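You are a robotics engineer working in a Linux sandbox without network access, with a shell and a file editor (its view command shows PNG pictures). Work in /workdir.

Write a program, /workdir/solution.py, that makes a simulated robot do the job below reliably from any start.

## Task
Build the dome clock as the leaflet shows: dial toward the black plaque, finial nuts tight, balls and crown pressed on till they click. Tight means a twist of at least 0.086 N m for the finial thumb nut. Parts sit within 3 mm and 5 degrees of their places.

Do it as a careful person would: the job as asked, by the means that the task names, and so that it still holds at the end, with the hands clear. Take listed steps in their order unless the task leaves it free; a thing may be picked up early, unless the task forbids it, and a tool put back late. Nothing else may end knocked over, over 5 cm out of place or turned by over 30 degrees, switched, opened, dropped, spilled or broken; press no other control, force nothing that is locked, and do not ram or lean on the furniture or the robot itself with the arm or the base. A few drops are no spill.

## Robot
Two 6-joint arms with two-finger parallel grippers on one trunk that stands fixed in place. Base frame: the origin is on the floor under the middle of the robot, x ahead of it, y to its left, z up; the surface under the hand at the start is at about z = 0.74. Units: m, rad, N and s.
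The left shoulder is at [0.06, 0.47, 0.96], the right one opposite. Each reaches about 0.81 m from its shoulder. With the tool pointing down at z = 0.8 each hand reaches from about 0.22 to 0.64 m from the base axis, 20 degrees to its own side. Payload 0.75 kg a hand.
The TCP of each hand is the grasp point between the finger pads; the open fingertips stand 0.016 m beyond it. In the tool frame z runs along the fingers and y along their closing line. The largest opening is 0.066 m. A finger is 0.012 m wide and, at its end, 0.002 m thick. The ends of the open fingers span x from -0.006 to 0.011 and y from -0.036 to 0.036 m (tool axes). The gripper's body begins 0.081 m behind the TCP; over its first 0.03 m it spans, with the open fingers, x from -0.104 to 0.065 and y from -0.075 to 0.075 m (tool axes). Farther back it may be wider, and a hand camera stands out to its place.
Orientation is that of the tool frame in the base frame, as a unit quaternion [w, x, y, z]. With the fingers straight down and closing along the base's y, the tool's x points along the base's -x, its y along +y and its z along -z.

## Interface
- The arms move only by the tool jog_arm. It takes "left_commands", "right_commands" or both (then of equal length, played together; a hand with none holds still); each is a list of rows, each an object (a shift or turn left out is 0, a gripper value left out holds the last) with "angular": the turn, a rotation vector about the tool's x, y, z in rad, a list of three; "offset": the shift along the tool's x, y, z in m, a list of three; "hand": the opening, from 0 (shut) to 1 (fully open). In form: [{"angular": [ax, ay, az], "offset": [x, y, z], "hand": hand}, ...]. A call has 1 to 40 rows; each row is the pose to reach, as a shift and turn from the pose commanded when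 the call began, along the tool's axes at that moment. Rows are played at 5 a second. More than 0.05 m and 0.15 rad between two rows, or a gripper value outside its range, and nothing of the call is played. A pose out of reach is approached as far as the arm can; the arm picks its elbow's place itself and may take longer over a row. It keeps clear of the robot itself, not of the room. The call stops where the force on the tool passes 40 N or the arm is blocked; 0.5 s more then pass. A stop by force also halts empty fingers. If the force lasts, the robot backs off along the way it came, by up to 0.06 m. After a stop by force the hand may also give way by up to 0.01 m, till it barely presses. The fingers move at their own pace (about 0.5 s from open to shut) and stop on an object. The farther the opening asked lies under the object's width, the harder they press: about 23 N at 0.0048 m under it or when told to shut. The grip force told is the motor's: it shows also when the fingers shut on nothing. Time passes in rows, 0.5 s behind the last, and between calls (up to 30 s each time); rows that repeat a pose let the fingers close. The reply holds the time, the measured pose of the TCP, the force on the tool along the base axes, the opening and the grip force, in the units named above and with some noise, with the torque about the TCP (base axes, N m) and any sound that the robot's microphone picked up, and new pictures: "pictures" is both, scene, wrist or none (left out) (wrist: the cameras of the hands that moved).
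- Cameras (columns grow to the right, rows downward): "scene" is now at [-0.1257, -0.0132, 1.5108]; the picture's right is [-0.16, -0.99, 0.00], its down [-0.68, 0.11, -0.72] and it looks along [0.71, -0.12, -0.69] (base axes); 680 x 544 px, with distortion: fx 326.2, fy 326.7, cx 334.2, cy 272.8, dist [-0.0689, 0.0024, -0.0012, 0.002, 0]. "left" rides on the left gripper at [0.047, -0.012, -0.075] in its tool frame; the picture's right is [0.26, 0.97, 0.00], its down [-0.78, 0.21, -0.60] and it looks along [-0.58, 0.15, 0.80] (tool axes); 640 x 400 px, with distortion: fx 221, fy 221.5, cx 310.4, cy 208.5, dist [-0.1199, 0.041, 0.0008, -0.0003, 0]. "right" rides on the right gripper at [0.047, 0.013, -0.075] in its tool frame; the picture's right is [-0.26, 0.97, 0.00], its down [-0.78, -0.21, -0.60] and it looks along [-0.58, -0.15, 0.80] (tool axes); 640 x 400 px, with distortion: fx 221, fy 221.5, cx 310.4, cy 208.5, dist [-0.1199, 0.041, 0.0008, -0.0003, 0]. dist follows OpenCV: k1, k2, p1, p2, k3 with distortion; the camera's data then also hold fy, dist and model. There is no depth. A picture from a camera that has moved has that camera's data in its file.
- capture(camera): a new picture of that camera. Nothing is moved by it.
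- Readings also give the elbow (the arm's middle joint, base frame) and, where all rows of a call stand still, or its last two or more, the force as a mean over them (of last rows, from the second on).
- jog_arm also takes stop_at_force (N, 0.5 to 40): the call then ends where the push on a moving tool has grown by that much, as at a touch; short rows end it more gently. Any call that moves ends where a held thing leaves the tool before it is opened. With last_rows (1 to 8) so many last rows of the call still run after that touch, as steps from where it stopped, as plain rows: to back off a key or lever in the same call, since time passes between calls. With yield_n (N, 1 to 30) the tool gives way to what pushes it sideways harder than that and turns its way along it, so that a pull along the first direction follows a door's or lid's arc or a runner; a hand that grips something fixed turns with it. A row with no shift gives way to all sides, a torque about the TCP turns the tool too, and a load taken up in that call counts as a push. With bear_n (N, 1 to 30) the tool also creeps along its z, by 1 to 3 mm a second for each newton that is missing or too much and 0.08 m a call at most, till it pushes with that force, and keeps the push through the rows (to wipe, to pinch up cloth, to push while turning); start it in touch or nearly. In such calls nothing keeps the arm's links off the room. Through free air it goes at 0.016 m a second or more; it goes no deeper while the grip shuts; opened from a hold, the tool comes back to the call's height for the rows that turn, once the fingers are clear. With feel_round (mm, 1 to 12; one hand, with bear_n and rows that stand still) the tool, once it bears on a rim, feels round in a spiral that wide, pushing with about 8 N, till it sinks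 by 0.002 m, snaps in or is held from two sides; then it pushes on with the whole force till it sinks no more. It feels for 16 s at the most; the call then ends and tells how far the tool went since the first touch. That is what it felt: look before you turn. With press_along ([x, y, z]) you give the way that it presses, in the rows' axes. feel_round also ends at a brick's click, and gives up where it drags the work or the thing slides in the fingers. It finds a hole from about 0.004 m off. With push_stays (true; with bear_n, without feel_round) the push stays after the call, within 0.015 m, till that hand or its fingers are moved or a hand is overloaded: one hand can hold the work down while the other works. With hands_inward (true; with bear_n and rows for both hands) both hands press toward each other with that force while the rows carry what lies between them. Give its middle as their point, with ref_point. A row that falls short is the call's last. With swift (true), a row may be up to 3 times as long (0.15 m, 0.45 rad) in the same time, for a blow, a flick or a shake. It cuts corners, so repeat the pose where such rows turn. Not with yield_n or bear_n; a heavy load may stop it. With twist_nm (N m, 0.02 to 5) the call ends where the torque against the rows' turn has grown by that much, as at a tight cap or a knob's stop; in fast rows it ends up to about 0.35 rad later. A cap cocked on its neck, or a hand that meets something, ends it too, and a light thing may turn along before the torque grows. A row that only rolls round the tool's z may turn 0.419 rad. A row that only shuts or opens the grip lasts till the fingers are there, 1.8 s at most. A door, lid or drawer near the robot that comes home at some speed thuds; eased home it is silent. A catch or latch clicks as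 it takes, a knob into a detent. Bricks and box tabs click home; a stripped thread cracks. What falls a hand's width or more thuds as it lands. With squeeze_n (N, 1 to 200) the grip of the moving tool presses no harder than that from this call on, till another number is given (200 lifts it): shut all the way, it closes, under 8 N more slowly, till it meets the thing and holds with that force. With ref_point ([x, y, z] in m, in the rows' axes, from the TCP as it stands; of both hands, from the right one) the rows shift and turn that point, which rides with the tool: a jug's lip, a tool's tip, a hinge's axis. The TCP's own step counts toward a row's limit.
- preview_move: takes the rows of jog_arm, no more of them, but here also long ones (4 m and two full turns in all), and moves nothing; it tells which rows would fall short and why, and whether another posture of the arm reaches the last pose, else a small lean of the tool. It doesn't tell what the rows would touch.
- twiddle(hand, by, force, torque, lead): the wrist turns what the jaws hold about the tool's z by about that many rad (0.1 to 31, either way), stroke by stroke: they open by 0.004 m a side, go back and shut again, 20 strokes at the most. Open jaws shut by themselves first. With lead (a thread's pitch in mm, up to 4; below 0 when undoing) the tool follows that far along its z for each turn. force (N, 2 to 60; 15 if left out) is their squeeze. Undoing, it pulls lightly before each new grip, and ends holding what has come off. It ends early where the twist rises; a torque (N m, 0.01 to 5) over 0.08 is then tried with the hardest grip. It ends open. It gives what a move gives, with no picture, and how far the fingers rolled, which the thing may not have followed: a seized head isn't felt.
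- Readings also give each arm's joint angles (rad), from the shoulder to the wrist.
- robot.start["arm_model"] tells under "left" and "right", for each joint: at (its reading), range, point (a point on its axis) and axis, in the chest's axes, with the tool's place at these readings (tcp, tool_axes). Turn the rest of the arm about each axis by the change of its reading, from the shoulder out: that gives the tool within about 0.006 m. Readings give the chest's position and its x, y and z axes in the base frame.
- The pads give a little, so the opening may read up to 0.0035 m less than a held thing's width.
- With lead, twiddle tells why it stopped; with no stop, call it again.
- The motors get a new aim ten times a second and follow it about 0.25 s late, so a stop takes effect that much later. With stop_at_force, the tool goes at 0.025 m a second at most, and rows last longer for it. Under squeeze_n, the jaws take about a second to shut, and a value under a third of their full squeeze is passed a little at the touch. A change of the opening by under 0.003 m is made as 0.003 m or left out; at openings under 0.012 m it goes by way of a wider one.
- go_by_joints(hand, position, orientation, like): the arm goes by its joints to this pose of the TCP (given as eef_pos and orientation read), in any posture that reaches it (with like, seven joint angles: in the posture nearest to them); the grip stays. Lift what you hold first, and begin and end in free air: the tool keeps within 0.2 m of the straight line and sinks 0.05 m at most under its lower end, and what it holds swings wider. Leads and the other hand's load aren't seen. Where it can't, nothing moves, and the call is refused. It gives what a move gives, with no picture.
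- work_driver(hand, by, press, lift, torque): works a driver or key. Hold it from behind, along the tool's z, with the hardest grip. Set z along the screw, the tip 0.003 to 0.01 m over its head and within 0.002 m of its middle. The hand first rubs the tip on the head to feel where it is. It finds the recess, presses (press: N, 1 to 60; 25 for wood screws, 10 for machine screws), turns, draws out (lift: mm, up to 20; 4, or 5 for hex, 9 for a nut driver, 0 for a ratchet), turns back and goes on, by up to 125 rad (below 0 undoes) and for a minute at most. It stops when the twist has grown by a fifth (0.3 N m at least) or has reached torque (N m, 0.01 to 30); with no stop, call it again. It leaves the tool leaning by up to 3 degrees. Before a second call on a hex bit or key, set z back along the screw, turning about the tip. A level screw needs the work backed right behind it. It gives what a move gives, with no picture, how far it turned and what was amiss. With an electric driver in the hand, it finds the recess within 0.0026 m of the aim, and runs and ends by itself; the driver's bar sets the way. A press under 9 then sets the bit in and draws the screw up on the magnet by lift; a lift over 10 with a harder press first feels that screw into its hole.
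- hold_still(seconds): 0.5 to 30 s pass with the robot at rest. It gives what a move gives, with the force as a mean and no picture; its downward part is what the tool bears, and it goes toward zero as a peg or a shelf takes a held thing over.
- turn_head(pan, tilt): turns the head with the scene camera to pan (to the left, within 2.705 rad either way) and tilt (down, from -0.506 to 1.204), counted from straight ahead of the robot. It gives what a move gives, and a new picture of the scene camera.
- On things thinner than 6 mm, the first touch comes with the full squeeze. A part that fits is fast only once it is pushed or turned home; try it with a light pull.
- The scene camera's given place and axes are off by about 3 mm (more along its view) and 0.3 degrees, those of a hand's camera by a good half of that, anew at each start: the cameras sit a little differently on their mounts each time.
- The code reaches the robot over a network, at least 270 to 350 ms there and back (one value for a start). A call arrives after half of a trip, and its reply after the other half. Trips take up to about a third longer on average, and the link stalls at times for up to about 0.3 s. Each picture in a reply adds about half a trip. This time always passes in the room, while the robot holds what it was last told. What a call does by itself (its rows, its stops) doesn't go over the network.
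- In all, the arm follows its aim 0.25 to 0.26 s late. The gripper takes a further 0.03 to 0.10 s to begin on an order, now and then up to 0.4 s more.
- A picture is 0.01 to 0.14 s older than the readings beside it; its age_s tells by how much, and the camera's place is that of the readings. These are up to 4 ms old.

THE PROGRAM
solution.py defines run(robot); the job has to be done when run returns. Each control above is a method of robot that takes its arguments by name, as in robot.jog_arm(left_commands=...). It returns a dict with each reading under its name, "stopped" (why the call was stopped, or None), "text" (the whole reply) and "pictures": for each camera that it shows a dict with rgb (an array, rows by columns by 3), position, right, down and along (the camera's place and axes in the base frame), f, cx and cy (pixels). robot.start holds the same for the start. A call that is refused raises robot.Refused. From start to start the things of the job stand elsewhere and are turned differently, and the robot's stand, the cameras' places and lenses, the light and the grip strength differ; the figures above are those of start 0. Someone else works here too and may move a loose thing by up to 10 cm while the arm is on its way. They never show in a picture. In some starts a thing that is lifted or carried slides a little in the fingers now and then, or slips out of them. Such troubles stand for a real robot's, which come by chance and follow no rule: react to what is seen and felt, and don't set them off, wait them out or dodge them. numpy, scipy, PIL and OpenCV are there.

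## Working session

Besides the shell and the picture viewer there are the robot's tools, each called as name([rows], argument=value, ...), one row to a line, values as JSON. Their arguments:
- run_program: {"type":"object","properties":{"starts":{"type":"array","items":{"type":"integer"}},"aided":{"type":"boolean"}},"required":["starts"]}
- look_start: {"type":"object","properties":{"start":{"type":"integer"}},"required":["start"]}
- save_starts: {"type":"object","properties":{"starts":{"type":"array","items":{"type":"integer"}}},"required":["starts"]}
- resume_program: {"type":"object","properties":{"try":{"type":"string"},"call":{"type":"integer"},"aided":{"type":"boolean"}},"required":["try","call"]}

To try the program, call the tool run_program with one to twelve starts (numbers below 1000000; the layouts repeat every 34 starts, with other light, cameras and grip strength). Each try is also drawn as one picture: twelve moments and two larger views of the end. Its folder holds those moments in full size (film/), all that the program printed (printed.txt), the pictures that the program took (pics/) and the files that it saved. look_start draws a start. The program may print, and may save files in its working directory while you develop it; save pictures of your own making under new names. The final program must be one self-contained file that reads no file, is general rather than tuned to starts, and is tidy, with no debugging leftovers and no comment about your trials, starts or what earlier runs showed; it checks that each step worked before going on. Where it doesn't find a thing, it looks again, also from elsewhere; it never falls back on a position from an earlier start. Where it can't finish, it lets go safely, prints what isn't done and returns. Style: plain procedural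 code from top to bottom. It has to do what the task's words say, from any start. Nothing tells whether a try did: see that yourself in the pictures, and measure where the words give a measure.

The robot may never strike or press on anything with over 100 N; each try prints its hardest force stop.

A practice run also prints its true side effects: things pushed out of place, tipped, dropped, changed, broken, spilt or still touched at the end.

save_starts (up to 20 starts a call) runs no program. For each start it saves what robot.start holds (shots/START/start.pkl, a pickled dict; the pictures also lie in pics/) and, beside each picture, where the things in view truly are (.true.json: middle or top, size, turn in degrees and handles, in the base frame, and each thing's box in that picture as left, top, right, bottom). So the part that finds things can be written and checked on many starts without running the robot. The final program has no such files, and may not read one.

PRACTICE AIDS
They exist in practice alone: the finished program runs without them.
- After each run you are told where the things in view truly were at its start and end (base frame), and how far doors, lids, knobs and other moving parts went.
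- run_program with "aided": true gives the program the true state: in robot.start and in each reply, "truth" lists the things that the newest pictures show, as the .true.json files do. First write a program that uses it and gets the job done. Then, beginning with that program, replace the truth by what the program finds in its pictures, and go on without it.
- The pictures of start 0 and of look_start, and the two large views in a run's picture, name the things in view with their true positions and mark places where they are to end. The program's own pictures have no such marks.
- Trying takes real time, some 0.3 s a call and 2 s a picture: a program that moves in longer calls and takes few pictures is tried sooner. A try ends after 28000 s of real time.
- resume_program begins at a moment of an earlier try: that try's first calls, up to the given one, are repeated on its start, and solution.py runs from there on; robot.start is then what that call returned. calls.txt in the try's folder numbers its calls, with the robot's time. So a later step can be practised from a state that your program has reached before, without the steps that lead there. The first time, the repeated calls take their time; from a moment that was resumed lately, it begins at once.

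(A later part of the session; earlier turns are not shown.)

View /workdir/tmp/v.png

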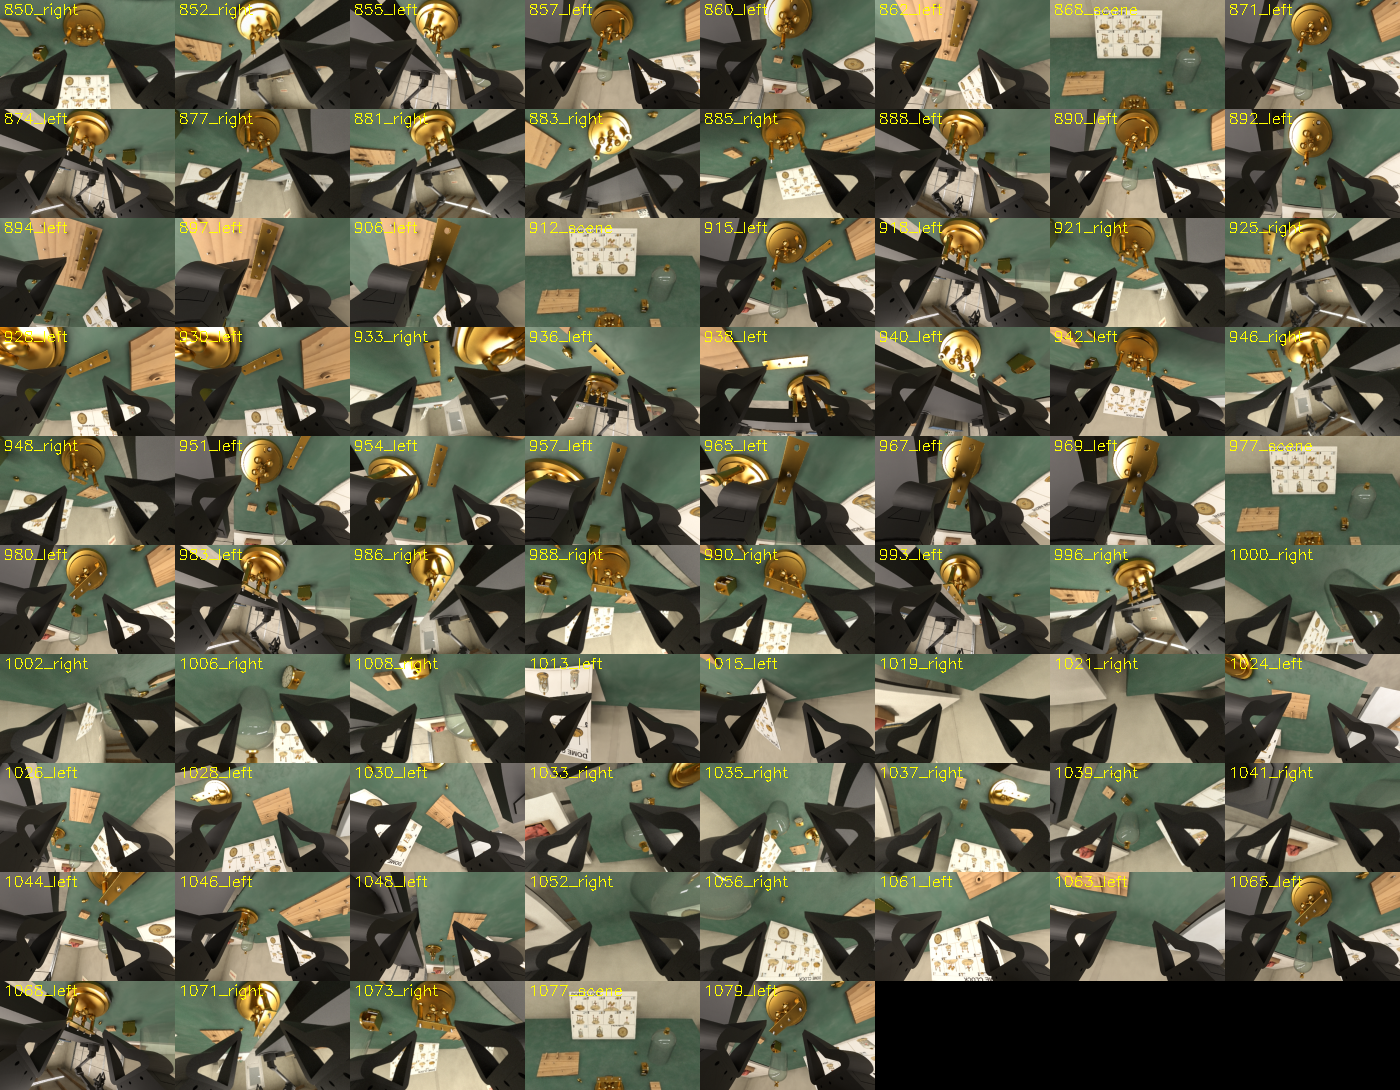

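```bash
cd /workdir; cat src/b_arm.py src/f_motion.py
```

```text
# ---------------------------------------------------------------- the arms' kinematics

SHOULDER = {"left": np.array([0.06, 0.47, 0.96]), "right": np.array([0.06, -0.47, 0.96])}
MIRROR = {"left": -1.0, "right": 1.0}
UPPER_ARM = np.array([0.06, 0.0, 0.3])
FOREARM = 0.3
HAND_LENGTH = 0.2
JOINT_LOW = np.array([-3.054, -1.815, 0.035, -3.054, -1.832, -3.054])
JOINT_HIGH = np.array([3.054, 1.221, 3.106, 3.054, 2.199, 3.054])
MOUNT = {"left": pose_of([0.0469, -0.0127, -0.0748], rot_of([-0.5436, -0.4188, 1.2633])),
         "right": pose_of([0.0471, 0.0121, -0.0755], rot_of([-0.4476, -0.5821, 1.7585]))}

# What calibration finds for an arm: six joint offsets, the shoulder's shift (3) and lean (2), and the
# camera's shift and turn on its mount (6). For the scene camera: its shift and turn.
ARM_SPREAD = np.array([0.009] * 3 + [0.05] * 3 + [0.004] * 3 + [0.008] * 2 + [0.002] * 3 + [0.0035] * 3)
ERROR_SPREAD = {"left": ARM_SPREAD, "right": ARM_SPREAD, "scene": np.array([0.004] * 3 + [0.006] * 3)}
ERRORS = {name: np.zeros(len(spread)) for name, spread in ERROR_SPREAD.items()}


def links(hand, q):
    """The tool's pose, and a point and the axis of each joint."""
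    s, shoulder = MIRROR[hand], SHOULDER[hand]
    waist = rot_z(s * q[0])
    upper = waist @ rot_y(q[1])
    fore = upper @ rot_y(q[2])
    rolled = fore @ rot_z(s * q[3])
    tool = rolled @ rot_y(q[4]) @ rot_z(s * q[5])
    elbow = shoulder + upper @ UPPER_ARM
    wrist = elbow + FOREARM * fore[:, 2]
    return (pose_of(wrist + HAND_LENGTH * tool[:, 2], tool),
            np.array([shoulder, shoulder, elbow, wrist, wrist, wrist]),
            np.array([s * UP, waist[:, 1], waist[:, 1], s * fore[:, 2], rolled[:, 1], s * tool[:, 2]]))


def tool_at(hand, q):
    return links(hand, q)[0]


def joints_for(hand, pose, near=None):
    """Joint angles (elbow up) for a tool pose, or None; of the two wrist postures the one nearer to 'near'."""
    s = MIRROR[hand]
    w = pose[:3, 3] - HAND_LENGTH * pose[:3, 2] - SHOULDER[hand]
    upper = norm(UPPER_ARM)
    cosine = (w @ w - upper ** 2 - FOREARM ** 2) / (2 * upper * FOREARM)
    if abs(cosine) > 1:
        return None
    bend, crook, heading = np.arccos(cosine), np.arctan2(UPPER_ARM[0], UPPER_ARM[2]), np.arctan2(w[1], w[0])
    lift = np.arctan2(np.hypot(w[0], w[1]), w[2]) - np.arctan2(FOREARM * np.sin(bend), upper + FOREARM * cosine) - crook
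    m = (rot_z(heading) @ rot_y(lift + bend + crook)).T @ pose[:3, :3]
    q = np.array([s * heading, lift, bend + crook, s * np.arctan2(m[1, 2], m[0, 2]),
                  np.arccos(np.clip(m[2, 2], -1, 1)), s * np.arctan2(m[2, 1], -m[2, 0])])
    flipped = np.r_[q[:3], wrap(q[3] + np.pi), -q[4], wrap(q[5] + np.pi)]
    wanted = 0.0 if near is None else near[3]
    return q if abs(q[3] - wanted) <= abs(flipped[3] - wanted) else flipped


def read_joints(reply, hand):
    return np.array(reply[hand + "_joint angles"])[[0, 1, 3, 4, 5, 6]]


def read_pose(reply, hand):
    w, x, y, z = reply[hand + "_orientation"]
    return pose_of(reply[hand + "_eef_pos"], Rotation.from_quat([x, y, z, w]).as_matrix())


def shoulder_error(hand):
    shoulder = pose_of(SHOULDER[hand])
    return twisted(shoulder, np.r_[ERRORS[hand][6:11], 0]) @ inverse(shoulder)


def true_tool(hand, q):
    """Where the tool truly is when the joints read q."""
    return shoulder_error(hand) @ tool_at(hand, q + ERRORS[hand][:6])


def true_pose(hand, q, read):
    """The same, with the finer digits of the pose that was read."""
    return true_tool(hand, q) @ inverse(tool_at(hand, q)) @ read


def true_joints(hand, pose, near=None):
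    """The joint readings at which the tool truly has that pose, or None."""
    q = joints_for(hand, inverse(shoulder_error(hand)) @ pose, near)
    return None if q is None else q - ERRORS[hand][:6]


# ---------------------------------------------------------------- moving the soft arms

NOW = {"robot": None, "reply": None, "part": {}}  # the last reply, and the part that is being put on
WIDEST = 0.066
TOUCH = 3.5
WRIST_DRAG = 0.06  # about the twist that is read while the wrist rolls unhindered
STIFFNESS = np.array([100.0, 300.0, 280.0, 100.0, 90.0, 10.0])
# For each arm: the commanded pose if it is known, what is added to the joints' lead, where each joint stands in its
# friction band (-1 to 1), the point of the tool that is to be placed exactly, and the push that is read in free air.
ARMS = {hand: {"aim": None, "trim": np.zeros(6), "way": np.zeros(6), "point": np.zeros(3), "idle": 0.0}
        for hand in HANDS}


def order(control, moving=None, **arguments):
    """Calls a control of the robot, and watches for clicks and for what slips from the fingers."""
    reply = NOW["reply"] = getattr(NOW["robot"], control)(**arguments)
    if moving and (reply["stopped"] or "commanded pose is now" in reply["text"] or "robot's body" in reply["text"]):
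        ARMS[moving]["aim"] = None
    if any(sound in str(reply.get("heard")) for sound in ("snap", "click")):
        NOW["part"]["clicked"] = True
    for thing in held_things():
        if not holds(thing["where"], thing["hold"], 0.0015):
            ARMS[thing["where"]]["aim"] = None
            lose(thing)
            raise RuntimeError("the %s slipped from the fingers" % thing["kind"])
    return reply


def tool_now(hand):
    return true_pose(hand, read_joints(NOW["reply"], hand), read_pose(NOW["reply"], hand))


def joints_now(hand):
    q = read_joints(NOW["reply"], hand)
    fine = true_joints(hand, tool_now(hand), q)
    return q if fine is None or np.abs(fine - q).max() > 0.02 else fine


def width_now(hand):
    return NOW["reply"][hand + "_gripper_width"]


def holds(hand, grip, slack=0.0):
    """True if the fingers' opening is what that grip on a thing makes it."""
    return grip["widths"][0] - slack < width_now(hand) < grip["widths"][1] + slack


def held_by(hand):
    return next((thing for thing in THINGS.values() if thing["where"] == hand), None)


def held_things():
    return [thing for thing in THINGS.values() if thing["where"] in HANDS]


def load_of(hand):
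    thing = held_by(hand)
    return thing and (thing["kind"], thing["in_hand"])


def bands(hand, q):
    """The joints sag and stick: the middle and half width of the lead that the command has over them."""
    tool, origins, _ = links(hand, q)
    elbow, out = [norm((point - SHOULDER[hand])[:2]) for point in (origins[2], carry(tool, [0, 0, -0.1]))]
    middle = np.array([0, 0.0035 - 0.05 * out, 0.03 * (elbow - out), 0, 0, 0]) + ARMS[hand]["trim"]
    return middle, np.array([0.005, 0.002 + 0.5 * np.clip(-middle[1], 0, 0.05), 0.0065, 0.0015, 0.0015, 0.004])


def command_for(hand, q):
    middle, half = bands(hand, q)
    return q + middle + half * ARMS[hand]["way"]


def go(hand, q):
    """Commands these joint angles outright. False if that is refused or stopped."""
    arm, aim = ARMS[hand], tool_at(hand, command_for(hand, q))
    x, y, z, w = Rotation.from_matrix(aim[:3, :3]).as_quat().tolist()
    before, arm["aim"] = arm["aim"], aim
    try:
        order("go_by_joints", hand, hand=hand, position=aim[:3, 3].tolist(), orientation=[w, x, y, z],
              like=np.insert(q, 2, 0.0).tolist())
    except NOW["robot"].Refused:
        arm["aim"] = before
    return arm["aim"] is aim


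def aim_of(hand):
    """The commanded pose; a stop leaves it in doubt, so then the arm is first commanded to where it is."""
    if ARMS[hand]["aim"] is None and not go(hand, joints_now(hand)):
        ARMS[hand]["aim"] = read_pose(NOW["reply"], hand)
    return ARMS[hand]["aim"]


def play(hand, aims, opening=None, **options):
    """Sends poses to command as rows, with more between them where they lie far apart. False if that was stopped."""
    arm, rows = ARMS[hand], []
    for aim in aims:
        last = rows[-1] if rows else aim_of(hand)
        twist = twist_between(last, aim)
        count = int(max(norm(twist[:3]) / 0.045, norm(twist[3:]) / 0.14)) + 1
        rows += [between(last, aim, k / count) for k in range(1, count + 1)]
    while rows and arm["aim"] is not None:
        steps = [inverse(arm["aim"]) @ row for row in rows[:40]]
        count = next((k for k, step in enumerate(steps) if norm(vector_of(step[:3, :3])) > 2.5), len(steps))
        commands = [{"offset": step[:3, 3].tolist(), "angular": vector_of(step[:3, :3]).tolist()}
                    for step in steps[:count]]
        if opening is not None:
            commands[0]["hand"] = float(np.clip(opening / WIDEST, 0, 1))
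        more = options if count == len(rows) else dict(options, pictures="none")
        arm["aim"], rows = rows[count - 1], rows[count:]
        reply = order("jog_arm", hand, **{hand + "_commands": commands, "pictures": "none", **more})
        if "robot's body" in reply["text"]:
            ROOM["barred"].append((hand, tool_now(hand)))
            raise RuntimeError("the robot's body is in the way of the %s arm" % hand)
    return arm["aim"] is not None


def set_opening(hand, opening, **options):
    play(hand, [aim_of(hand)] * 2, opening, **options)


def picture(hand):
    play(hand, [aim_of(hand)], pictures="wrist")
    return view_of(NOW["reply"], hand)


def miss(hand, goal):
    """How far the tool's chosen point is from where the goal has it."""
    return carry(goal, ARMS[hand]["point"]) - carry(tool_now(hand), ARMS[hand]["point"])


def steadied(hand, goal):
    """The tool's pose and joints now, with a slight wobble of the wrist from the goal's orientation left out."""
    pose, q = tool_now(hand), joints_now(hand)
    if norm(twist_between(pose, goal)[3:]) < 0.012:
        calm = shifted(goal, -miss(hand, goal))
        calm_q = true_joints(hand, calm, q)
        if calm_q is not None:
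            return calm, calm_q
    return pose, q


def slide(hand, goal, pace=0.02, learn=True, **options):
    """One straight move to the goal; what it falls short by is added to later moves."""
    arm, aims = ARMS[hand], []
    start, first = steadied(hand, goal)
    twist, q = twist_between(start, goal), first
    count = int(max(norm(twist[:3]) / pace, norm(twist[3:]) / (4 * pace))) + 1
    for k in range(1, count + 1):
        before, q = q, true_joints(hand, between(start, goal, k / count), q)
        if q is None:
            raise RuntimeError("a straight move leaves the reach of the %s arm" % hand)
        rate = (q - before) * count
        turning = np.interp(np.abs(rate), [0.0005, 0.0015, 0.008], [0, 0.7, 1])
        arm["way"] = arm["way"] + (np.sign(rate) - arm["way"]) * turning
        command = command_for(hand, q)
        aims.append(tool_at(hand, command))
    done = play(hand, aims + aims[-1:], **options)
    if done and learn:
        q = steadied(hand, goal)[1]
        middle, half = bands(hand, q)
        moved = (q - first) * np.sign(rate) > 0.0025
        arm["way"] = np.where(moved, np.sign(rate), np.clip((command - q - middle) / half, -1, 1))
        arm["trim"] = np.clip(arm["trim"] + 0.8 * np.clip(command - command_for(hand, q), -0.02, 0.02), -0.08, 0.08)
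        arm["idle"] = NOW["reply"][hand + "_wrist_force"][2]
    return done


def push_now(hand):
    return NOW["reply"][hand + "_wrist_force"][2] - ARMS[hand]["idle"]


def nudge(hand, shift):
    """Lets the wrist, which sticks least, shift the tool's chosen point in all later moves."""
    tool, origins, axes = links(hand, joints_now(hand))
    lever = carry(tool, ARMS[hand]["point"]) - origins[3]
    slopes = np.r_[np.cross(axes[3:], lever).T[:2], [0.1 * axes[3:] @ UP]]
    ARMS[hand]["trim"][3:] += np.linalg.solve(slopes.T @ slopes + 0.02 ** 2 * np.eye(3), slopes.T @ np.r_[shift[:2], 0])


def sink(hand, goal):
    """A step down on which no big joint turns back. False if the tool then bears on something."""
    q = true_joints(hand, goal, joints_now(hand))
    if q is None:
        raise RuntimeError("the %s arm can't go down there" % hand)
    start = aim_of(hand)
    ARMS[hand]["way"][1] = 1.0
    aim = tool_at(hand, command_for(hand, q))
    count = int(norm(aim[:3, 3] - start[:3, 3]) / 0.006) + 1
    done = play(hand, [between(start, aim, k / count) for k in range(1, count + 1)] + [aim])
    return done and push_now(hand) < TOUCH


def rest(hand, shift=(0, 0), down=0.3, **options):
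    """Commands the big joints to stick where they are, and the wrist to shift the tool's chosen point."""
    arm = ARMS[hand]
    arm["trim"][3:], arm["way"] = 0, np.array([0, down, 0, 0, 0, 0])
    nudge(hand, shift)
    return play(hand, [tool_at(hand, command_for(hand, joints_now(hand)))] * 2, **options)


def roll(hand, angle, step=0.4, **options):
    """Turns the tool about its own z. False if that was stopped."""
    count = int(abs(angle) / step) + 1
    rows = [{"angular": [0.0, 0.0, angle * k / count]} for k in range(1, count + 1)]
    ARMS[hand]["aim"] = spun(aim_of(hand), angle)
    return not order("jog_arm", hand, **{hand + "_commands": rows}, pictures="none", **options)["stopped"]


def press(hand, goal, force, **options):
    """Holds the tool's chosen point over the goal's, at the height it has, and pushes straight down with the force."""
    arm = ARMS[hand]
    q = true_joints(hand, shifted(goal, -miss(hand, goal)[2] * UP), joints_now(hand))
    if q is None:
        raise RuntimeError("the %s arm can't press there" % hand)
    tool, origins, axes = links(hand, q)
    arm["way"] = np.array([0, 1.0, 0, 0, 0, 0])
    torque = np.cross(axes, carry(tool, arm["point"]) - origins) @ (-force * UP)
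    return play(hand, [tool_at(hand, command_for(hand, q) + torque / STIFFNESS)] * 3, **options)


def swing(hand, q):
    """Goes by the joints to these angles, in slow rows where that is refused or the heavy dome is carried."""
    aim_of(hand)
    arm, here = ARMS[hand], joints_now(hand)
    arm.update(trim=np.zeros(6), way=np.sign(q - here))
    heavy = bool(held_by(hand)) and held_by(hand)["kind"] == "dome"
    if not heavy and go(hand, q):
        return True
    paces = [0.04, 0.02, 0.04, 0.07, 0.04, 0.07] if heavy else 0.09
    stops = np.linspace(here, q, int(np.abs((q - here) / paces).max()) + 2)[1:]
    return arm["aim"] is not None and play(hand, [tool_at(hand, command_for(hand, stop)) for stop in [*stops, q]])
```

```bash
cd /workdir; awk '$1>=664 && $1<=696' runs/047_start427/calls.txt | awk '{printf "%s:%s:%s ",$1,$2,substr($4,1,4)}'; echo; cat src/c_parts.py; cat src/h_grips.py
```

```text
664:1280.3:jog_ 665:1281.9:jog_ 666:1282.9:jog_ 667:1284.9:jog_ 668:1286.3:jog_ 669:1287.8:jog_ 670:1289.0:jog_ 671:1290.4:jog_ 672:1292.1:jog_ 673:1294.1:jog_ 674:1295.1:jog_ 675:1298.3:go_b 676:1299.3:jog_ 677:1301.8:jog_ 678:1302.8:jog_ 679:1305.3:jog_ 680:1306.5:jog_ 681:1307.7:jog_ 682:1308.9:jog_ 683:1310.1:jog_ 684:1311.4:jog_ 685:1312.6:jog_ 686:1314.0:jog_ 687:1315.4:jog_ 688:1316.8:jog_ 689:1318.4:jog_ 690:1320.3:jog_ 691:1321.8:jog_ 692:1323.0:go_b 693:1324.0:jog_ 694:1328.4:go_b 695:1329.4:jog_ 696:1334.2:go_b 


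# ---------------------------------------------------------------- the parts (origin: the middle of the underside)

BASE_RADIUS = 0.079
ROD = 49.0
ROD_TOP = 113.0
DECK = 27.7
SOCKET_TOP = 39.5
PIN_CIRCLE = 25.0


def finger_pieces(side):
    tip = [[x, side * y, 16] for x in (0, 9.5) for y in (-0.5, 2.5)]
    root = [[x, side * y, z] for x, z in ((-22, -56), (15, -42)) for y in (6, 27)]
    bulge = [[x, side * y, z] for x, z in ((16, -38), (28, -47), (28, -57), (22, -62), (-20, -62)) for y in (6.5, 27.5)]
    return [MM * np.array(tip + root, float), MM * np.array(bulge, float),
            box_piece((-14, 19), (side * 7, side * 27), (-82, -58))]


def pendulum_pieces():
    pieces = [turned_piece([(3.6, 0), (3.6, 14)], sides=12), turned_piece([(8, 14), (8, 19), (3.2, 22.5)], sides=16),
              turned_piece([(3.1, 22), (3.1, 46)], sides=12), turned_piece([(5.5, 46), (5.5, 64)], sides=16)]
    arm = [box_piece((0, PIN_CIRCLE), (-3.3, 3.3), (14.3, 17.3)),
           turned_piece([(6, 14), (6, 17.3)], (PIN_CIRCLE, 0), 16),
           turned_piece([(1.9, 17), (1.9, 24)], (PIN_CIRCLE, 0), 8)]
    return pieces + [piece @ rot_z((45 + 90 * k) * DEG).T for k in range(4) for piece in arm]


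def pair_of_pins(radius, low, high, spacing):
    return [turned_piece([(radius, low), (radius, high)], (side * spacing, 0), 12) for side in (-1, 1)]


def skin_of(pieces):
    """Points all over the pieces' faces, closer together on small pieces."""
    clouds = []
    for cloud in pieces:
        spacing = np.clip(np.ptp(cloud, axis=0).min() / 8, 0.002, 0.007)
        spacing = max(spacing, np.sort(np.ptp(cloud, axis=0))[1] / 30)
        points = []
        for triangle in cloud[ConvexHull(cloud).simplices]:
            count = int(np.linalg.norm(triangle - np.roll(triangle, 1, 0), axis=1).max() / spacing) + 1
            a, b = np.triu_indices(count + 1)
            points.append(np.c_[a, b - a, count - b] / count @ triangle)
        points = np.vstack(points)
        clouds.append(points[np.unique(np.round(points / spacing), axis=0, return_index=True)[1]])
    return np.vstack(clouds)


def kind_of(features, hidden=(), turns=0):
    """A kind of thing: the bodies whose edges show (with their colour), further solid pieces, and its symmetry."""
    pieces = [piece for body, _ in features for piece in body] + list(hidden)
    return {"features": [(body_of(*body), stuff) for body, stuff in features], "solid": body_of(*pieces),
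            "skin": skin_of(pieces), "hull": block_of(np.vstack(pieces)), "turns": turns}


DISC = [turned_piece([(77, 0), (77, 12.5), (72, 19.5)], sides=64),
        turned_piece([(62, 19), (62, 25), (60, DECK)], sides=64)]
PLAQUE = box_piece((-19.5, 19.5), (-78.7, -74), (2, 13))
DIAL = turned_piece([(31, 14), (31, 18.4)], sides=48) @ rot_x(90 * DEG).T + [0, 0, 35.5 * MM]
KINDS = {
    "base": kind_of([(DISC, "brass"), (pair_of_pins(2, ROD_TOP - 14, ROD_TOP, ROD), "pale")],
                    [PLAQUE, turned_piece([(8.7, DECK), (8.7, SOCKET_TOP)])] + pair_of_pins(2, DECK, ROD_TOP, ROD),
                    turns=1),
    "pendulum": kind_of([(pendulum_pieces(), "brass")], turns=4),
    "ball": kind_of([([turned_piece([(10.3 * np.cos(a), 8.4 + 10.3 * np.sin(a))
                                     for a in np.linspace(-0.95, 1.45, 12)])], "brass")]),
    "pillar": kind_of([([turned_piece([(6.7, 0), (6.7, 70)]), turned_piece([(8.5, 0), (8.5, 4.5)]),
                         turned_piece([(8.5, 65.5), (8.5, 70)])], "brass")]),
    "platform": kind_of([([box_piece((-58, 58), (-14.3, 14.3), (0, 3))], "brass"),
                         (pair_of_pins(2.5, 3, 13, 14), "pale")], turns=2),
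    "nut": kind_of([([turned_piece([(8, 0), (8, 13.5), (4, 16.3)]),
                      turned_piece([(4, 16.3), (5.2, 19.3), (5.2, 20.6), (1, 28)], sides=16)], "brass")]),
    "movement": kind_of([([box_piece((-24, 24), (-14, 14), (0, 60.5)), DIAL,
                           turned_piece([(7.2, 60), (7.2, 72)])], "works")], turns=1),
    "crown": kind_of([([turned_piece([(2.5, 0), (2.5, 9)], sides=12),
                        turned_piece([(5.6, 8.6), (5.6, 9.6), (3.8, 11.4)], sides=16),
                        turned_piece([(3.8, 11.4), (8.4, 15.3), (8.4, 24.7), (2.3, 26.8)]),
                        turned_piece([(2.3, 26.8), (2.9, 30.5), (0.4, 34)], sides=12)], "brass")]),
    "dome": kind_of([([turned_piece([(12, 208), (12, 219.7), (9.7, 222)]), turned_piece([(7.2, 199.8), (7.2, 208)]),
                       turned_piece([(15.7, 195.8), (13.5, 199.8)])], "brass")],
                    [turned_piece([(67, 0)] + [(67 * np.cos(a), 132 + 67 * np.sin(a))
                                               for a in np.linspace(0, 1.4, 7)])]),
    "board": kind_of([([box_piece((-115, 115), (-85, 85), (0, 8))], "wood")],
                     [box_piece((x - 4, x + 4), (33, 82), (8, 20)) for x in (-85, -15)]
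                     + [turned_piece([(2, 8), (2, 15)], (x, -60), 8) for x in (-85, -28, 28)]
                     + [turned_piece([(11, 8), (11, 22)], (59, 33), 12)], turns=1),
    "block": kind_of([([box_piece((-25, 25), (-25, 25), (0, 18.6))], "wood")], turns=4),
}
FIXTURES = ("board", "block")
FINGER = {side: body_of(*finger_pieces(side)) for side in (-1, 1)}
PALM = [block_of(box_piece((-34, 30), (-76, 76), (-112, -81))), block_of(box_piece((0, 66), (-38, 38), (-125, -69))),
        block_of(box_piece((-105, 0), (-45, 45), (-165, -81))), block_of(box_piece((-45, 45), (-55, 55), (-230, -110)))]
HAND_BOX = box_piece((-105, 66), (-76, 76), (-230, 16))
FINGER_BLOCKS = {side: [block_of(piece) for piece in finger_pieces(side)] for side in (-1, 1)}


def outer_body(kind):
    return KINDS[kind]["features"][0][0]


# ---------------------------------------------------------------- choosing a grip

SPOKES = 24
SPOKE = 2 * np.pi / SPOKES
LIFT = 0.08
LEANS = np.array([-40, -30, -15, 0, 15, 30, 40, 50, 60])
STEEPEST = {"base": 60, "pendulum": 60, "dome": 60}  # how far the tool may lean on these (degrees); 50 on the rest
# The tool's headings, in spokes from the thing's own x, or from its axis where it lies.
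EVERY, ALONG, ACROSS = range(SPOKES), (0, 12), (6, 18)
SKEW = (1, 2, 3, 9, 10, 11, 13, 14, 15, 21, 22, 23)  # these hold a thing only roughly, to move it on the table
# Where things may be pinched: the headings, the point, how far beyond the TCP that lies, the width there (mm), a cost.
PINCHES = {
    "base": [(EVERY, (0, 0, 35), 10, 17.4, 0), (EVERY, (-ROD, 0, 52), 10, 4.3, 0), (EVERY, (ROD, 0, 52), 10, 4.3, 0)],
    "base with pillars": [(EVERY, (-ROD, 0, 58), 10, 13.4, 0), (EVERY, (ROD, 0, 58), 10, 13.4, 0)],
    "pendulum": [(EVERY, (0, 0, 55), 6, 10.7, 0)],
    "ball": [(EVERY, (0, 0, 8.8), 10, 19.6, 0)],
    "pillar": [(EVERY, (0, 0, 60), 6, 15.5, 0)],
    "platform": [(ALONG, (0, 0, 1.5), 9, 27.4, 0), (ALONG, (0, 0, 1.2), 16, 27.4, 2),  # by its edges, or by a pin
                 (EVERY, (-14, 0, 10), 11.5, 5, 6), (EVERY, (14, 0, 10), 11.5, 5, 6)],
    "nut": [(EVERY, (0, 0, 9.5), 10.5, 15, 0)],
    "movement": [(ACROSS, (0, 0, 44), 6, 47.5, 0), (ALONG, (0, -2.2, 44), 6, 31.2, 4),  # sides, dial and back, or boss
                 (EVERY, (0, 0, 68), 11, 14.4, 6)],
    "crown": [(EVERY, (0, 0, 20), 10.2, 16, 0)],
    "dome": [(EVERY, (0, 0, 214), 7, 23.5, 0)],
}
LYING_PINCHES = {
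    "pendulum": [(ALONG, (0, 0, 55), 10, 10.7, 0), (SKEW, (0, 0, 55), 10, 10.7, 5),
                 (ALONG, (0, 0, 6), 11, 7.2, 3), (SKEW, (0, 0, 6), 11, 7.2, 6)],
    "pillar": [(ALONG, (0, 0, 60), 10, 14.3, 0), (ALONG, (0, 0, 35), 10, 13, 1.5), (SKEW, (0, 0, 35), 10, 13, 5)],
    "nut": [(ALONG, (0, 0, 9.5), 10.5, 15, 0), (ACROSS, (0, 0, 14), 10.5, 28, 2), (SKEW, (0, 0, 7), 10.5, 15, 5)],
    "movement": [(ALONG, (0, 0, 44), 6, 47.5, 0), (SKEW, (0, 0, 36), 6, 47.5, 5), (EVERY, (0, -16, 35.5), 14, 61.5, 2)],
    "movement on its side": [(ALONG, (0, -2.2, 44), 6, 31.2, 0), (SKEW, (0, -2.2, 36), 6, 31.2, 5)],
    "crown": [(ALONG, (0, 0, 20), 10.2, 16, 0), (ACROSS, (0, 0, 17), 10.2, 34, 2), (SKEW, (0, 0, 20), 10.2, 16, 5)],
}


def upright(pose):
    return tilt_of(pose) < 0.2


def lying(pose):
    return tilt_of(pose) > 1


def heading_of(pose):
    """Where a thing's axis points if it lies or leans, else where its own x points."""
    return yaw_of(pose) if upright(pose) else float(np.arctan2(pose[1, 2], pose[0, 2]))


def tool_rot(heading, lean):
    """With a lean above 0 the tool points along the heading, the camera beneath it."""
    return rot_z(heading) @ rot_y(-lean) @ FLIP[:3, :3]


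def pinches_on(kind, pose):
    """The pinches that suit the way a thing rests, and the axes in which their headings and leans count."""
    level = rot_z(heading_of(pose))
    if kind == "ball" or upright(pose):
        return PINCHES["base with pillars" if kind == "base" and built("pillar") else kind], level
    if not lying(pose):
        return PINCHES[kind], pose[:3, :3]
    if kind != "movement":
        return LYING_PINCHES.get(kind, []), level
    axis = np.abs(pose[2, :2]).argmin()
    across = pose[:3, axis] * np.sign(pose[:3, axis] @ level[:, 1])
    return LYING_PINCHES["movement on its side" if axis else "movement"], rot_between(level[:, 1], across) @ level


def grips_on(kind, pose):
    """The grips that could take the thing where it is."""
    grips, (pinches, frame) = [], pinches_on(kind, pose)
    tipped = frame[2, 2] < 0.99
    for spokes, point, depth, width, cost in pinches:
        spare = 15 * (spokes is SKEW)
        hold = {"widths": np.array([width - 3, width + 3 + spare]) * MM, "rough": spokes is SKEW,
                "opening": min(WIDEST, (width + 13 + spare + 13 * tipped) * MM)}
        for lean, spoke in product(LEANS[LEANS <= STEEPEST.get(kind, 50)] * DEG, spokes):
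            rot = frame @ tool_rot(spoke * SPOKE, lean)
            pad = MM * np.array([4.7 + 1.5 * np.sin(lean), 0, depth + 2 * abs(np.sin(lean))])
            if kind == "nut" and upright(pose) and lean == 0:
                pad[0] = 1 * MM  # near the axis that the wrist rolls about
            on_flat = 6 * (np.sin(tilt_of(pose)) * np.sin(spoke * SPOKE)) ** 2 * (kind == "ball")
            tool = pose_of(carry(pose, MM * np.array(point)) - rot @ pad, rot)
            grips.append(dict(hold, grip=inverse(pose) @ tool, pad=pad, cost=cost + on_flat))
    return grips


def all_round(pose, count=SPOKES):
    """The pose turned about the vertical through its origin, in so many steps."""
    return [twisted(pose, np.r_[0, 0, 0, 0, 0, k * 2 * np.pi / count]) for k in range(count)]


def station(hand, tool, height):
    """A place of the tool that is reached from so far straight above, with the cost of its postures."""
    path = joints_along(hand, (shifted(tool, share * height * UP) for share in (0, 0.15, 0.4, 0.7, 1)))
    cost = np.inf
    if path and not any(hand == other and gap(tool, barred) < 0.03 and norm(twist_between(tool, barred)[3:]) < 0.4
                        for other, barred in ROOM["barred"]):
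        cost = 0.5 * strain(path[0]) + 0.3 * strain(path[-1]) + 0.5 * tilt_of(tool @ FLIP) ** 2
        cost += 0.4 * max(0.0, 1.6 - path[0][2])  # a stretched arm is unsteady
    return {"hand": hand, "tool": tool, "rise": height, "path": path, "cost": cost, "crowding": None}


def crowding(place, opening, cloud, own=None):
    """What it costs that things stand near the hand on its way down to a station."""
    if place["crowding"] is None:
        room = 1.0
        for q in place["path"]:
            room = min(room, clearance(place["hand"], q, opening, cloud, limit=0.012))
            if room < 0.001 or (own is not None and clearance(place["hand"], q, opening, own, limit=0.002) < 0.001):
                room = 0.0
                break
        place["room"] = room
        place["crowding"] = np.inf if room < 0.001 else 3 * (1 - room / 0.012) ** 3
    return place["crowding"]


def plan_carry(thing, here, goals, drop, steepest=None):
    """The best way to take a thing from 'here' (None: it is in a hand already) and set it at one of the goals, or None.

    It is let down from 'drop' above the goal, the tool leaning by 'steepest' at most.
    """
    kind = thing["kind"]
    if steepest is None:
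        steepest = LEANS.max() if here is None else STEEPEST.get(kind, 50)
    lowest = -np.cos((steepest + 4) * DEG)
    options, goals = [], np.array(goals)
    held = here is None and dict(thing["hold"], grip=inverse(thing["in_hand"]))
    for hand in [thing["where"]] if held else HANDS:
        sets = {}
        for grip in [held] if held else grips_on(kind, here):
            ends = [end for end in goals @ grip["grip"]
                    if end[2, 2] < lowest and (lying(goals[0]) or not grip["rough"])]
            pick_up = {"cost": 0.0, "crowding": 0.0} if held or not ends else station(hand, here @ grip["grip"], LIFT)
            for end in ends if pick_up["cost"] < np.inf else ():
                key = np.floor(end[:3] * [100, 100, 100, 2000] + 0.37).tobytes()
                if key not in sets:
                    sets[key] = station(hand, end, drop)
                options.append((grip["cost"] + pick_up["cost"] + 1.5 * sets[key]["cost"], pick_up, sets[key], grip))
    cloud, own = obstacles([thing["name"]]), carry(place_of(thing) if held else here, KINDS[kind]["skin"]).T
    best = {"cost": np.inf}
    for cost, pick_up, put_down, grip in sorted(options, key=lambda option: option[0]):
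        if cost >= best["cost"]:
            break
        cost += crowding(pick_up, grip["opening"], cloud, own)
        if cost < best["cost"]:
            cost += crowding(put_down, grip["opening"] - 0.004, cloud)
        if cost < best["cost"]:
            best = dict(grip, cost=cost, hand=put_down["hand"], take=pick_up, set=put_down,
                        goal=put_down["tool"] @ inverse(grip["grip"]))
    return best if best["cost"] < np.inf else None


def resting(kind, spot, rot=np.eye(3)):
    """The pose of a thing that rests on the table so turned, its middle over the spot."""
    solid = KINDS[kind]["solid"]
    middle = rot @ solid["middle"]
    lowest = (np.vstack(solid["corners"]) @ rot[2]).min()
    return pose_of([spot[0] - middle[0], spot[1] - middle[1], TABLE - lowest], rot)


def all_rests(kind, spot, rot=np.eye(3)):
    return [resting(kind, spot, rot_z(k * SPOKE) @ rot) for k in range(SPOKES)]


def free_spots(thing):
    """Places on the table with room for the thing and a hand, the handiest first."""
    cloud, spots = obstacles([thing["name"]], [ROOM["reserved"]]).T, ROOM["table"]
    footprint = np.linalg.norm(KINDS[thing["kind"]]["hull"]["corners"][:, :2], axis=1).max()
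    room = KDTree(cloud[:, :2]).query(spots, distance_upper_bound=0.2)[0] - max(footprint, 0.017)
    tall = KDTree(cloud[cloud[:, 2] > TABLE + 0.05, :2]).query(spots, distance_upper_bound=0.2)[0]
    reach = np.min([np.linalg.norm(spots - SHOULDER[hand][:2], axis=1) for hand in HANDS], axis=0)
    cost = (np.maximum(0.06 - room, 0) / 0.04) ** 2 + (np.maximum(0.14 - tall, 0) / 0.08) ** 2
    cost += ((reach - 0.43) / 0.15) ** 2
    cost += np.linalg.norm(spots - place_of(thing)[:2, 3], axis=1) + 2 * np.abs(spots[:, 1])
    cost[(room < 0.018) | (ROOM["inside"] < footprint + 0.02)] = np.inf
    chosen = []
    while len(chosen) < 24 and cost.min() < np.inf:
        chosen.append(spots[cost.argmin()])
        cost[np.linalg.norm(spots - chosen[-1], axis=1) < 0.065] = np.inf
    return chosen


def starting_pose(thing):
    return None if thing["where"] in HANDS else place_of(thing)


def plan_stop(thing, onward):
    """The best carry to a place on the table from where 'onward' has a plan, or else where it can be stood up."""
    kind, here, lay = thing["kind"], starting_pose(thing), thing["stay"]["pose"]
    spots, standing, as_is = free_spots(thing), np.eye(3), lay[:3, :3]

    def stand_up(pose):
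        return plan_carry(thing, pose, all_rests(kind, pose[:2, 3]), LIFT)

    ways = [(standing, onward)] if upright(lay) else [(as_is, onward), (standing, onward), (as_is, stand_up)]
    for rot, then in ways[:1] if kind == "crown" else ways:
        best = {"total": np.inf}
        for number, spot in enumerate(spots):
            rests = all_rests(kind, spot, rot)
            if best["total"] < 3 + 0.5 * number or not plan_carry(thing, here, rests, LIFT):
                continue
            for group in [rests] if rot is standing and not KINDS[kind]["turns"] else [[pose] for pose in rests[::2]]:
                later = then(group[0])
                first = later and later["cost"] < best["total"] and plan_carry(thing, here, group, LIFT)
                if first and first["cost"] + later["cost"] + 0.1 * number < best["total"]:
                    best = dict(first, total=first["cost"] + later["cost"] + 0.1 * number)
        if best["total"] < np.inf:
            return best
    return None
```

```bash
cd /workdir; cat > solution.py <<'E'
def run(robot):
    s=robot.start
    print({k:v for k,v in s.items() if k.startswith('left_') })
    r=robot.capture(camera='left')
    for t in r['truth']:
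        if 'platform' in t['name'] or 'base' in t['name']: print({k:t[k] for k in ('name','centre','yaw','tilt','foot_top_z')})
E
```

```text
(no output)
```

resume_program(try="047_start427", call=687, aided=true)

```text
start 427: the program ran to its end; ended at 1316 s after 1 calls; force stops 0; side effects: clock platform is still touched; picture: runs/048_start427/film.png
truly, at the start (base frame, m): clock base middle [0.414, 0.081, 0.796], turned 6.0 degrees; pendulum middle [0.255, 0.14, 0.772], turned 179.0 degrees; clock pillar middle [0.4, 0.4, 0.783], turned -90.0 degrees; clock pillar middle [0.4, 0.344, 0.783], turned -90.0 degrees; clock platform middle [0.458, 0.365, 0.766], turned -90.0 degrees; clock movement middle [0.383, -0.049, 0.776], turned -176.0 degrees; glass dome middle [0.516, -0.284, 0.851], turned -66.0 degrees; pendulum ball middle [0.591, 0.262, 0.749], turned -54.0 degrees; pendulum ball middle [0.4, 0.55, 0.749], turned 174.0 degrees; pendulum ball middle [0.268, 0.257, 0.749], turned 163.0 degrees; pendulum ball middle [0.349, -0.11, 0.749], turned -10.0 degrees; finial thumb nut middle [0.272, -0.047, 0.748], turned -42.0 degrees; finial thumb nut middle [0.234, -0.103, 0.748], turned 61.0 degrees; clock crown middle [0.511, -0.114, 0.748], turned -175.0 degrees; clock parts board middle [0.4, 0.315, 0.751], turned -90.0 degrees; crown block middle [0.31, -0.24, 0.749], turned -90.0 degrees
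truly, at the end (base frame, m): clock base middle [0.297, 0.064, 0.796], turned 9.0 degrees; pendulum middle [0.297, 0.065, 0.8], turned 98.0 degrees; clock pillar middle [0.346, 0.072, 0.803], turned -128.0 degrees; clock pillar middle [0.248, 0.058, 0.803], turned -80.0 degrees; clock platform middle [0.297, 0.065, 0.845], turned 10.0 degrees; clock movement middle [0.383, -0.049, 0.776], turned -176.0 degrees; glass dome middle [0.516, -0.284, 0.851], turned -66.0 degrees; pendulum ball middle [0.277, 0.079, 0.796], turned -73.0 degrees; pendulum ball middle [0.317, 0.05, 0.796], turned 166.0 degrees; pendulum ball middle [0.312, 0.085, 0.796], turned 67.0 degrees; pendulum ball middle [0.282, 0.044, 0.796], turned -55.0 degrees; finial thumb nut middle [0.272, -0.047, 0.748], turned -42.0 degrees; finial thumb nut middle [0.234, -0.103, 0.748], turned 61.0 degrees; clock crown middle [0.523, -0.053, 0.749], turned 15.0 degrees; clock parts board middle [0.4, 0.315, 0.751], turned -90.0 degrees; crown block middle [0.31, -0.24, 0.749], turned -90.0 degrees
{'left_eef_pos': [0.3053, 0.0586, 0.845], 'left_orientation': [0.043, 0.002, 0.999, 0.023], 'left_wrist_force': [-0.4, -1.5, 12.4], 'left_mean force': [0.29, -1.21, 12.31], 'left_wrist_torque': [0.08, 0.15, 0.04], 'left_gripper_width': 0.0273, 'left_gripper_force': 27.5, 'left_joint angles': [1.073, 0.567, 0.0, 1.478, -0.108, 1.096, 1.117], 'left_elbow': [0.161, 0.284, 1.1812]}
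{'name': 'clock base', 'centre': [0.297, 0.064, 0.796], 'yaw': 9.0, 'tilt': 0, 'foot_top_z': [0.74, 0.853]}
{'name': 'clock platform', 'centre': [0.297, 0.065, 0.845], 'yaw': 10.0, 'tilt': 0, 'foot_top_z': [0.838, 0.851]}
```

resume_program(try="047_start427", call=688, aided=true)

```text
start 427: the program ran to its end; ended at 1317 s after 1 calls; force stops 0; side effects: none; picture: runs/049_start427/film.png
truly, at the start (base frame, m): clock base middle [0.414, 0.081, 0.796], turned 6.0 degrees; pendulum middle [0.255, 0.14, 0.772], turned 179.0 degrees; clock pillar middle [0.4, 0.4, 0.783], turned -90.0 degrees; clock pillar middle [0.4, 0.344, 0.783], turned -90.0 degrees; clock platform middle [0.458, 0.365, 0.766], turned -90.0 degrees; clock movement middle [0.383, -0.049, 0.776], turned -176.0 degrees; glass dome middle [0.516, -0.284, 0.851], turned -66.0 degrees; pendulum ball middle [0.591, 0.262, 0.749], turned -54.0 degrees; pendulum ball middle [0.4, 0.55, 0.749], turned 174.0 degrees; pendulum ball middle [0.268, 0.257, 0.749], turned 163.0 degrees; pendulum ball middle [0.349, -0.11, 0.749], turned -10.0 degrees; finial thumb nut middle [0.272, -0.047, 0.748], turned -42.0 degrees; finial thumb nut middle [0.234, -0.103, 0.748], turned 61.0 degrees; clock crown middle [0.511, -0.114, 0.748], turned -175.0 degrees; clock parts board middle [0.4, 0.315, 0.751], turned -90.0 degrees; crown block middle [0.31, -0.24, 0.749], turned -90.0 degrees
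truly, at the end (base frame, m): clock base middle [0.297, 0.064, 0.796], turned 9.0 degrees; pendulum middle [0.297, 0.065, 0.8], turned 98.0 degrees; clock pillar middle [0.346, 0.072, 0.803], turned -128.0 degrees; clock pillar middle [0.248, 0.058, 0.803], turned -80.0 degrees; clock platform middle [0.297, 0.065, 0.845], turned 10.0 degrees; clock movement middle [0.383, -0.049, 0.776], turned -176.0 degrees; glass dome middle [0.516, -0.284, 0.851], turned -66.0 degrees; pendulum ball middle [0.277, 0.079, 0.796], turned -73.0 degrees; pendulum ball middle [0.317, 0.05, 0.796], turned 166.0 degrees; pendulum ball middle [0.312, 0.085, 0.796], turned 67.0 degrees; pendulum ball middle [0.282, 0.044, 0.796], turned -55.0 degrees; finial thumb nut middle [0.272, -0.047, 0.748], turned -42.0 degrees; finial thumb nut middle [0.234, -0.103, 0.748], turned 61.0 degrees; clock crown middle [0.523, -0.053, 0.749], turned 15.0 degrees; clock parts board middle [0.4, 0.315, 0.751], turned -90.0 degrees; crown block middle [0.31, -0.24, 0.749], turned -90.0 degrees
{'left_eef_pos': [0.3042, 0.0616, 0.838], 'left_orientation': [0.04, 0.003, 0.999, 0.031], 'left_wrist_force': [-1.2, 0.2, 0.5], 'left_mean force': [-0.15, -0.39, 3.17], 'left_wrist_torque': [-0.04, -0.05, 0.04], 'left_gripper_width': 0.0363, 'left_gripper_force': 0.1, 'left_joint angles': [1.073, 0.579, 0.0, 1.485, -0.112, 1.096, 1.117], 'left_elbow': [0.162, 0.282, 1.1792]}
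{'name': 'clock base', 'centre': [0.297, 0.064, 0.796], 'yaw': 9.0, 'tilt': 0, 'foot_top_z': [0.74, 0.853]}
{'name': 'clock platform', 'centre': [0.297, 0.065, 0.845], 'yaw': 10.0, 'tilt': 0, 'foot_top_z': [0.838, 0.851]}
```

resume_program(try="047_start427", call=689, aided=true)

```text
start 427: the program ran to its end; ended at 1319 s after 1 calls; force stops 0; side effects: none; picture: runs/050_start427/film.png
truly, at the start (base frame, m): clock base middle [0.414, 0.081, 0.796], turned 6.0 degrees; pendulum middle [0.255, 0.14, 0.772], turned 179.0 degrees; clock pillar middle [0.4, 0.4, 0.783], turned -90.0 degrees; clock pillar middle [0.4, 0.344, 0.783], turned -90.0 degrees; clock platform middle [0.458, 0.365, 0.766], turned -90.0 degrees; clock movement middle [0.383, -0.049, 0.776], turned -176.0 degrees; glass dome middle [0.516, -0.284, 0.851], turned -66.0 degrees; pendulum ball middle [0.591, 0.262, 0.749], turned -54.0 degrees; pendulum ball middle [0.4, 0.55, 0.749], turned 174.0 degrees; pendulum ball middle [0.268, 0.257, 0.749], turned 163.0 degrees; pendulum ball middle [0.349, -0.11, 0.749], turned -10.0 degrees; finial thumb nut middle [0.272, -0.047, 0.748], turned -42.0 degrees; finial thumb nut middle [0.234, -0.103, 0.748], turned 61.0 degrees; clock crown middle [0.511, -0.114, 0.748], turned -175.0 degrees; clock parts board middle [0.4, 0.315, 0.751], turned -90.0 degrees; crown block middle [0.31, -0.24, 0.749], turned -90.0 degrees
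truly, at the end (base frame, m): clock base middle [0.297, 0.064, 0.796], turned 9.0 degrees; pendulum middle [0.297, 0.065, 0.8], turned 98.0 degrees; clock pillar middle [0.346, 0.072, 0.803], turned -128.0 degrees; clock pillar middle [0.249, 0.057, 0.803], turned -80.0 degrees; clock platform middle [0.297, 0.066, 0.847], turned 9.0 degrees; clock movement middle [0.383, -0.049, 0.776], turned -176.0 degrees; glass dome middle [0.516, -0.284, 0.851], turned -66.0 degrees; pendulum ball middle [0.277, 0.079, 0.796], turned -73.0 degrees; pendulum ball middle [0.317, 0.05, 0.796], turned 166.0 degrees; pendulum ball middle [0.312, 0.085, 0.796], turned 67.0 degrees; pendulum ball middle [0.282, 0.044, 0.796], turned -55.0 degrees; finial thumb nut middle [0.272, -0.047, 0.748], turned -42.0 degrees; finial thumb nut middle [0.234, -0.103, 0.748], turned 61.0 degrees; clock crown middle [0.523, -0.053, 0.749], turned 15.0 degrees; clock parts board middle [0.4, 0.315, 0.751], turned -90.0 degrees; crown block middle [0.31, -0.24, 0.749], turned -90.0 degrees
{'left_eef_pos': [0.3045, 0.0631, 0.85], 'left_orientation': [0.043, 0.003, 0.999, 0.031], 'left_wrist_force': [-0.2, -1.4, -3.1], 'left_wrist_torque': [-0.05, 0.01, -0.01], 'left_gripper_width': 0.0363, 'left_gripper_force': 0.0, 'left_joint angles': [1.073, 0.555, 0.0, 1.48, -0.115, 1.121, 1.119], 'left_elbow': [0.16, 0.2861, 1.1832]}
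{'name': 'clock base', 'centre': [0.297, 0.064, 0.796], 'yaw': 9.0, 'tilt': 0, 'foot_top_z': [0.74, 0.853]}
{'name': 'clock platform', 'centre': [0.297, 0.066, 0.847], 'yaw': 9.0, 'tilt': 20, 'foot_top_z': [0.836, 0.858]}
```

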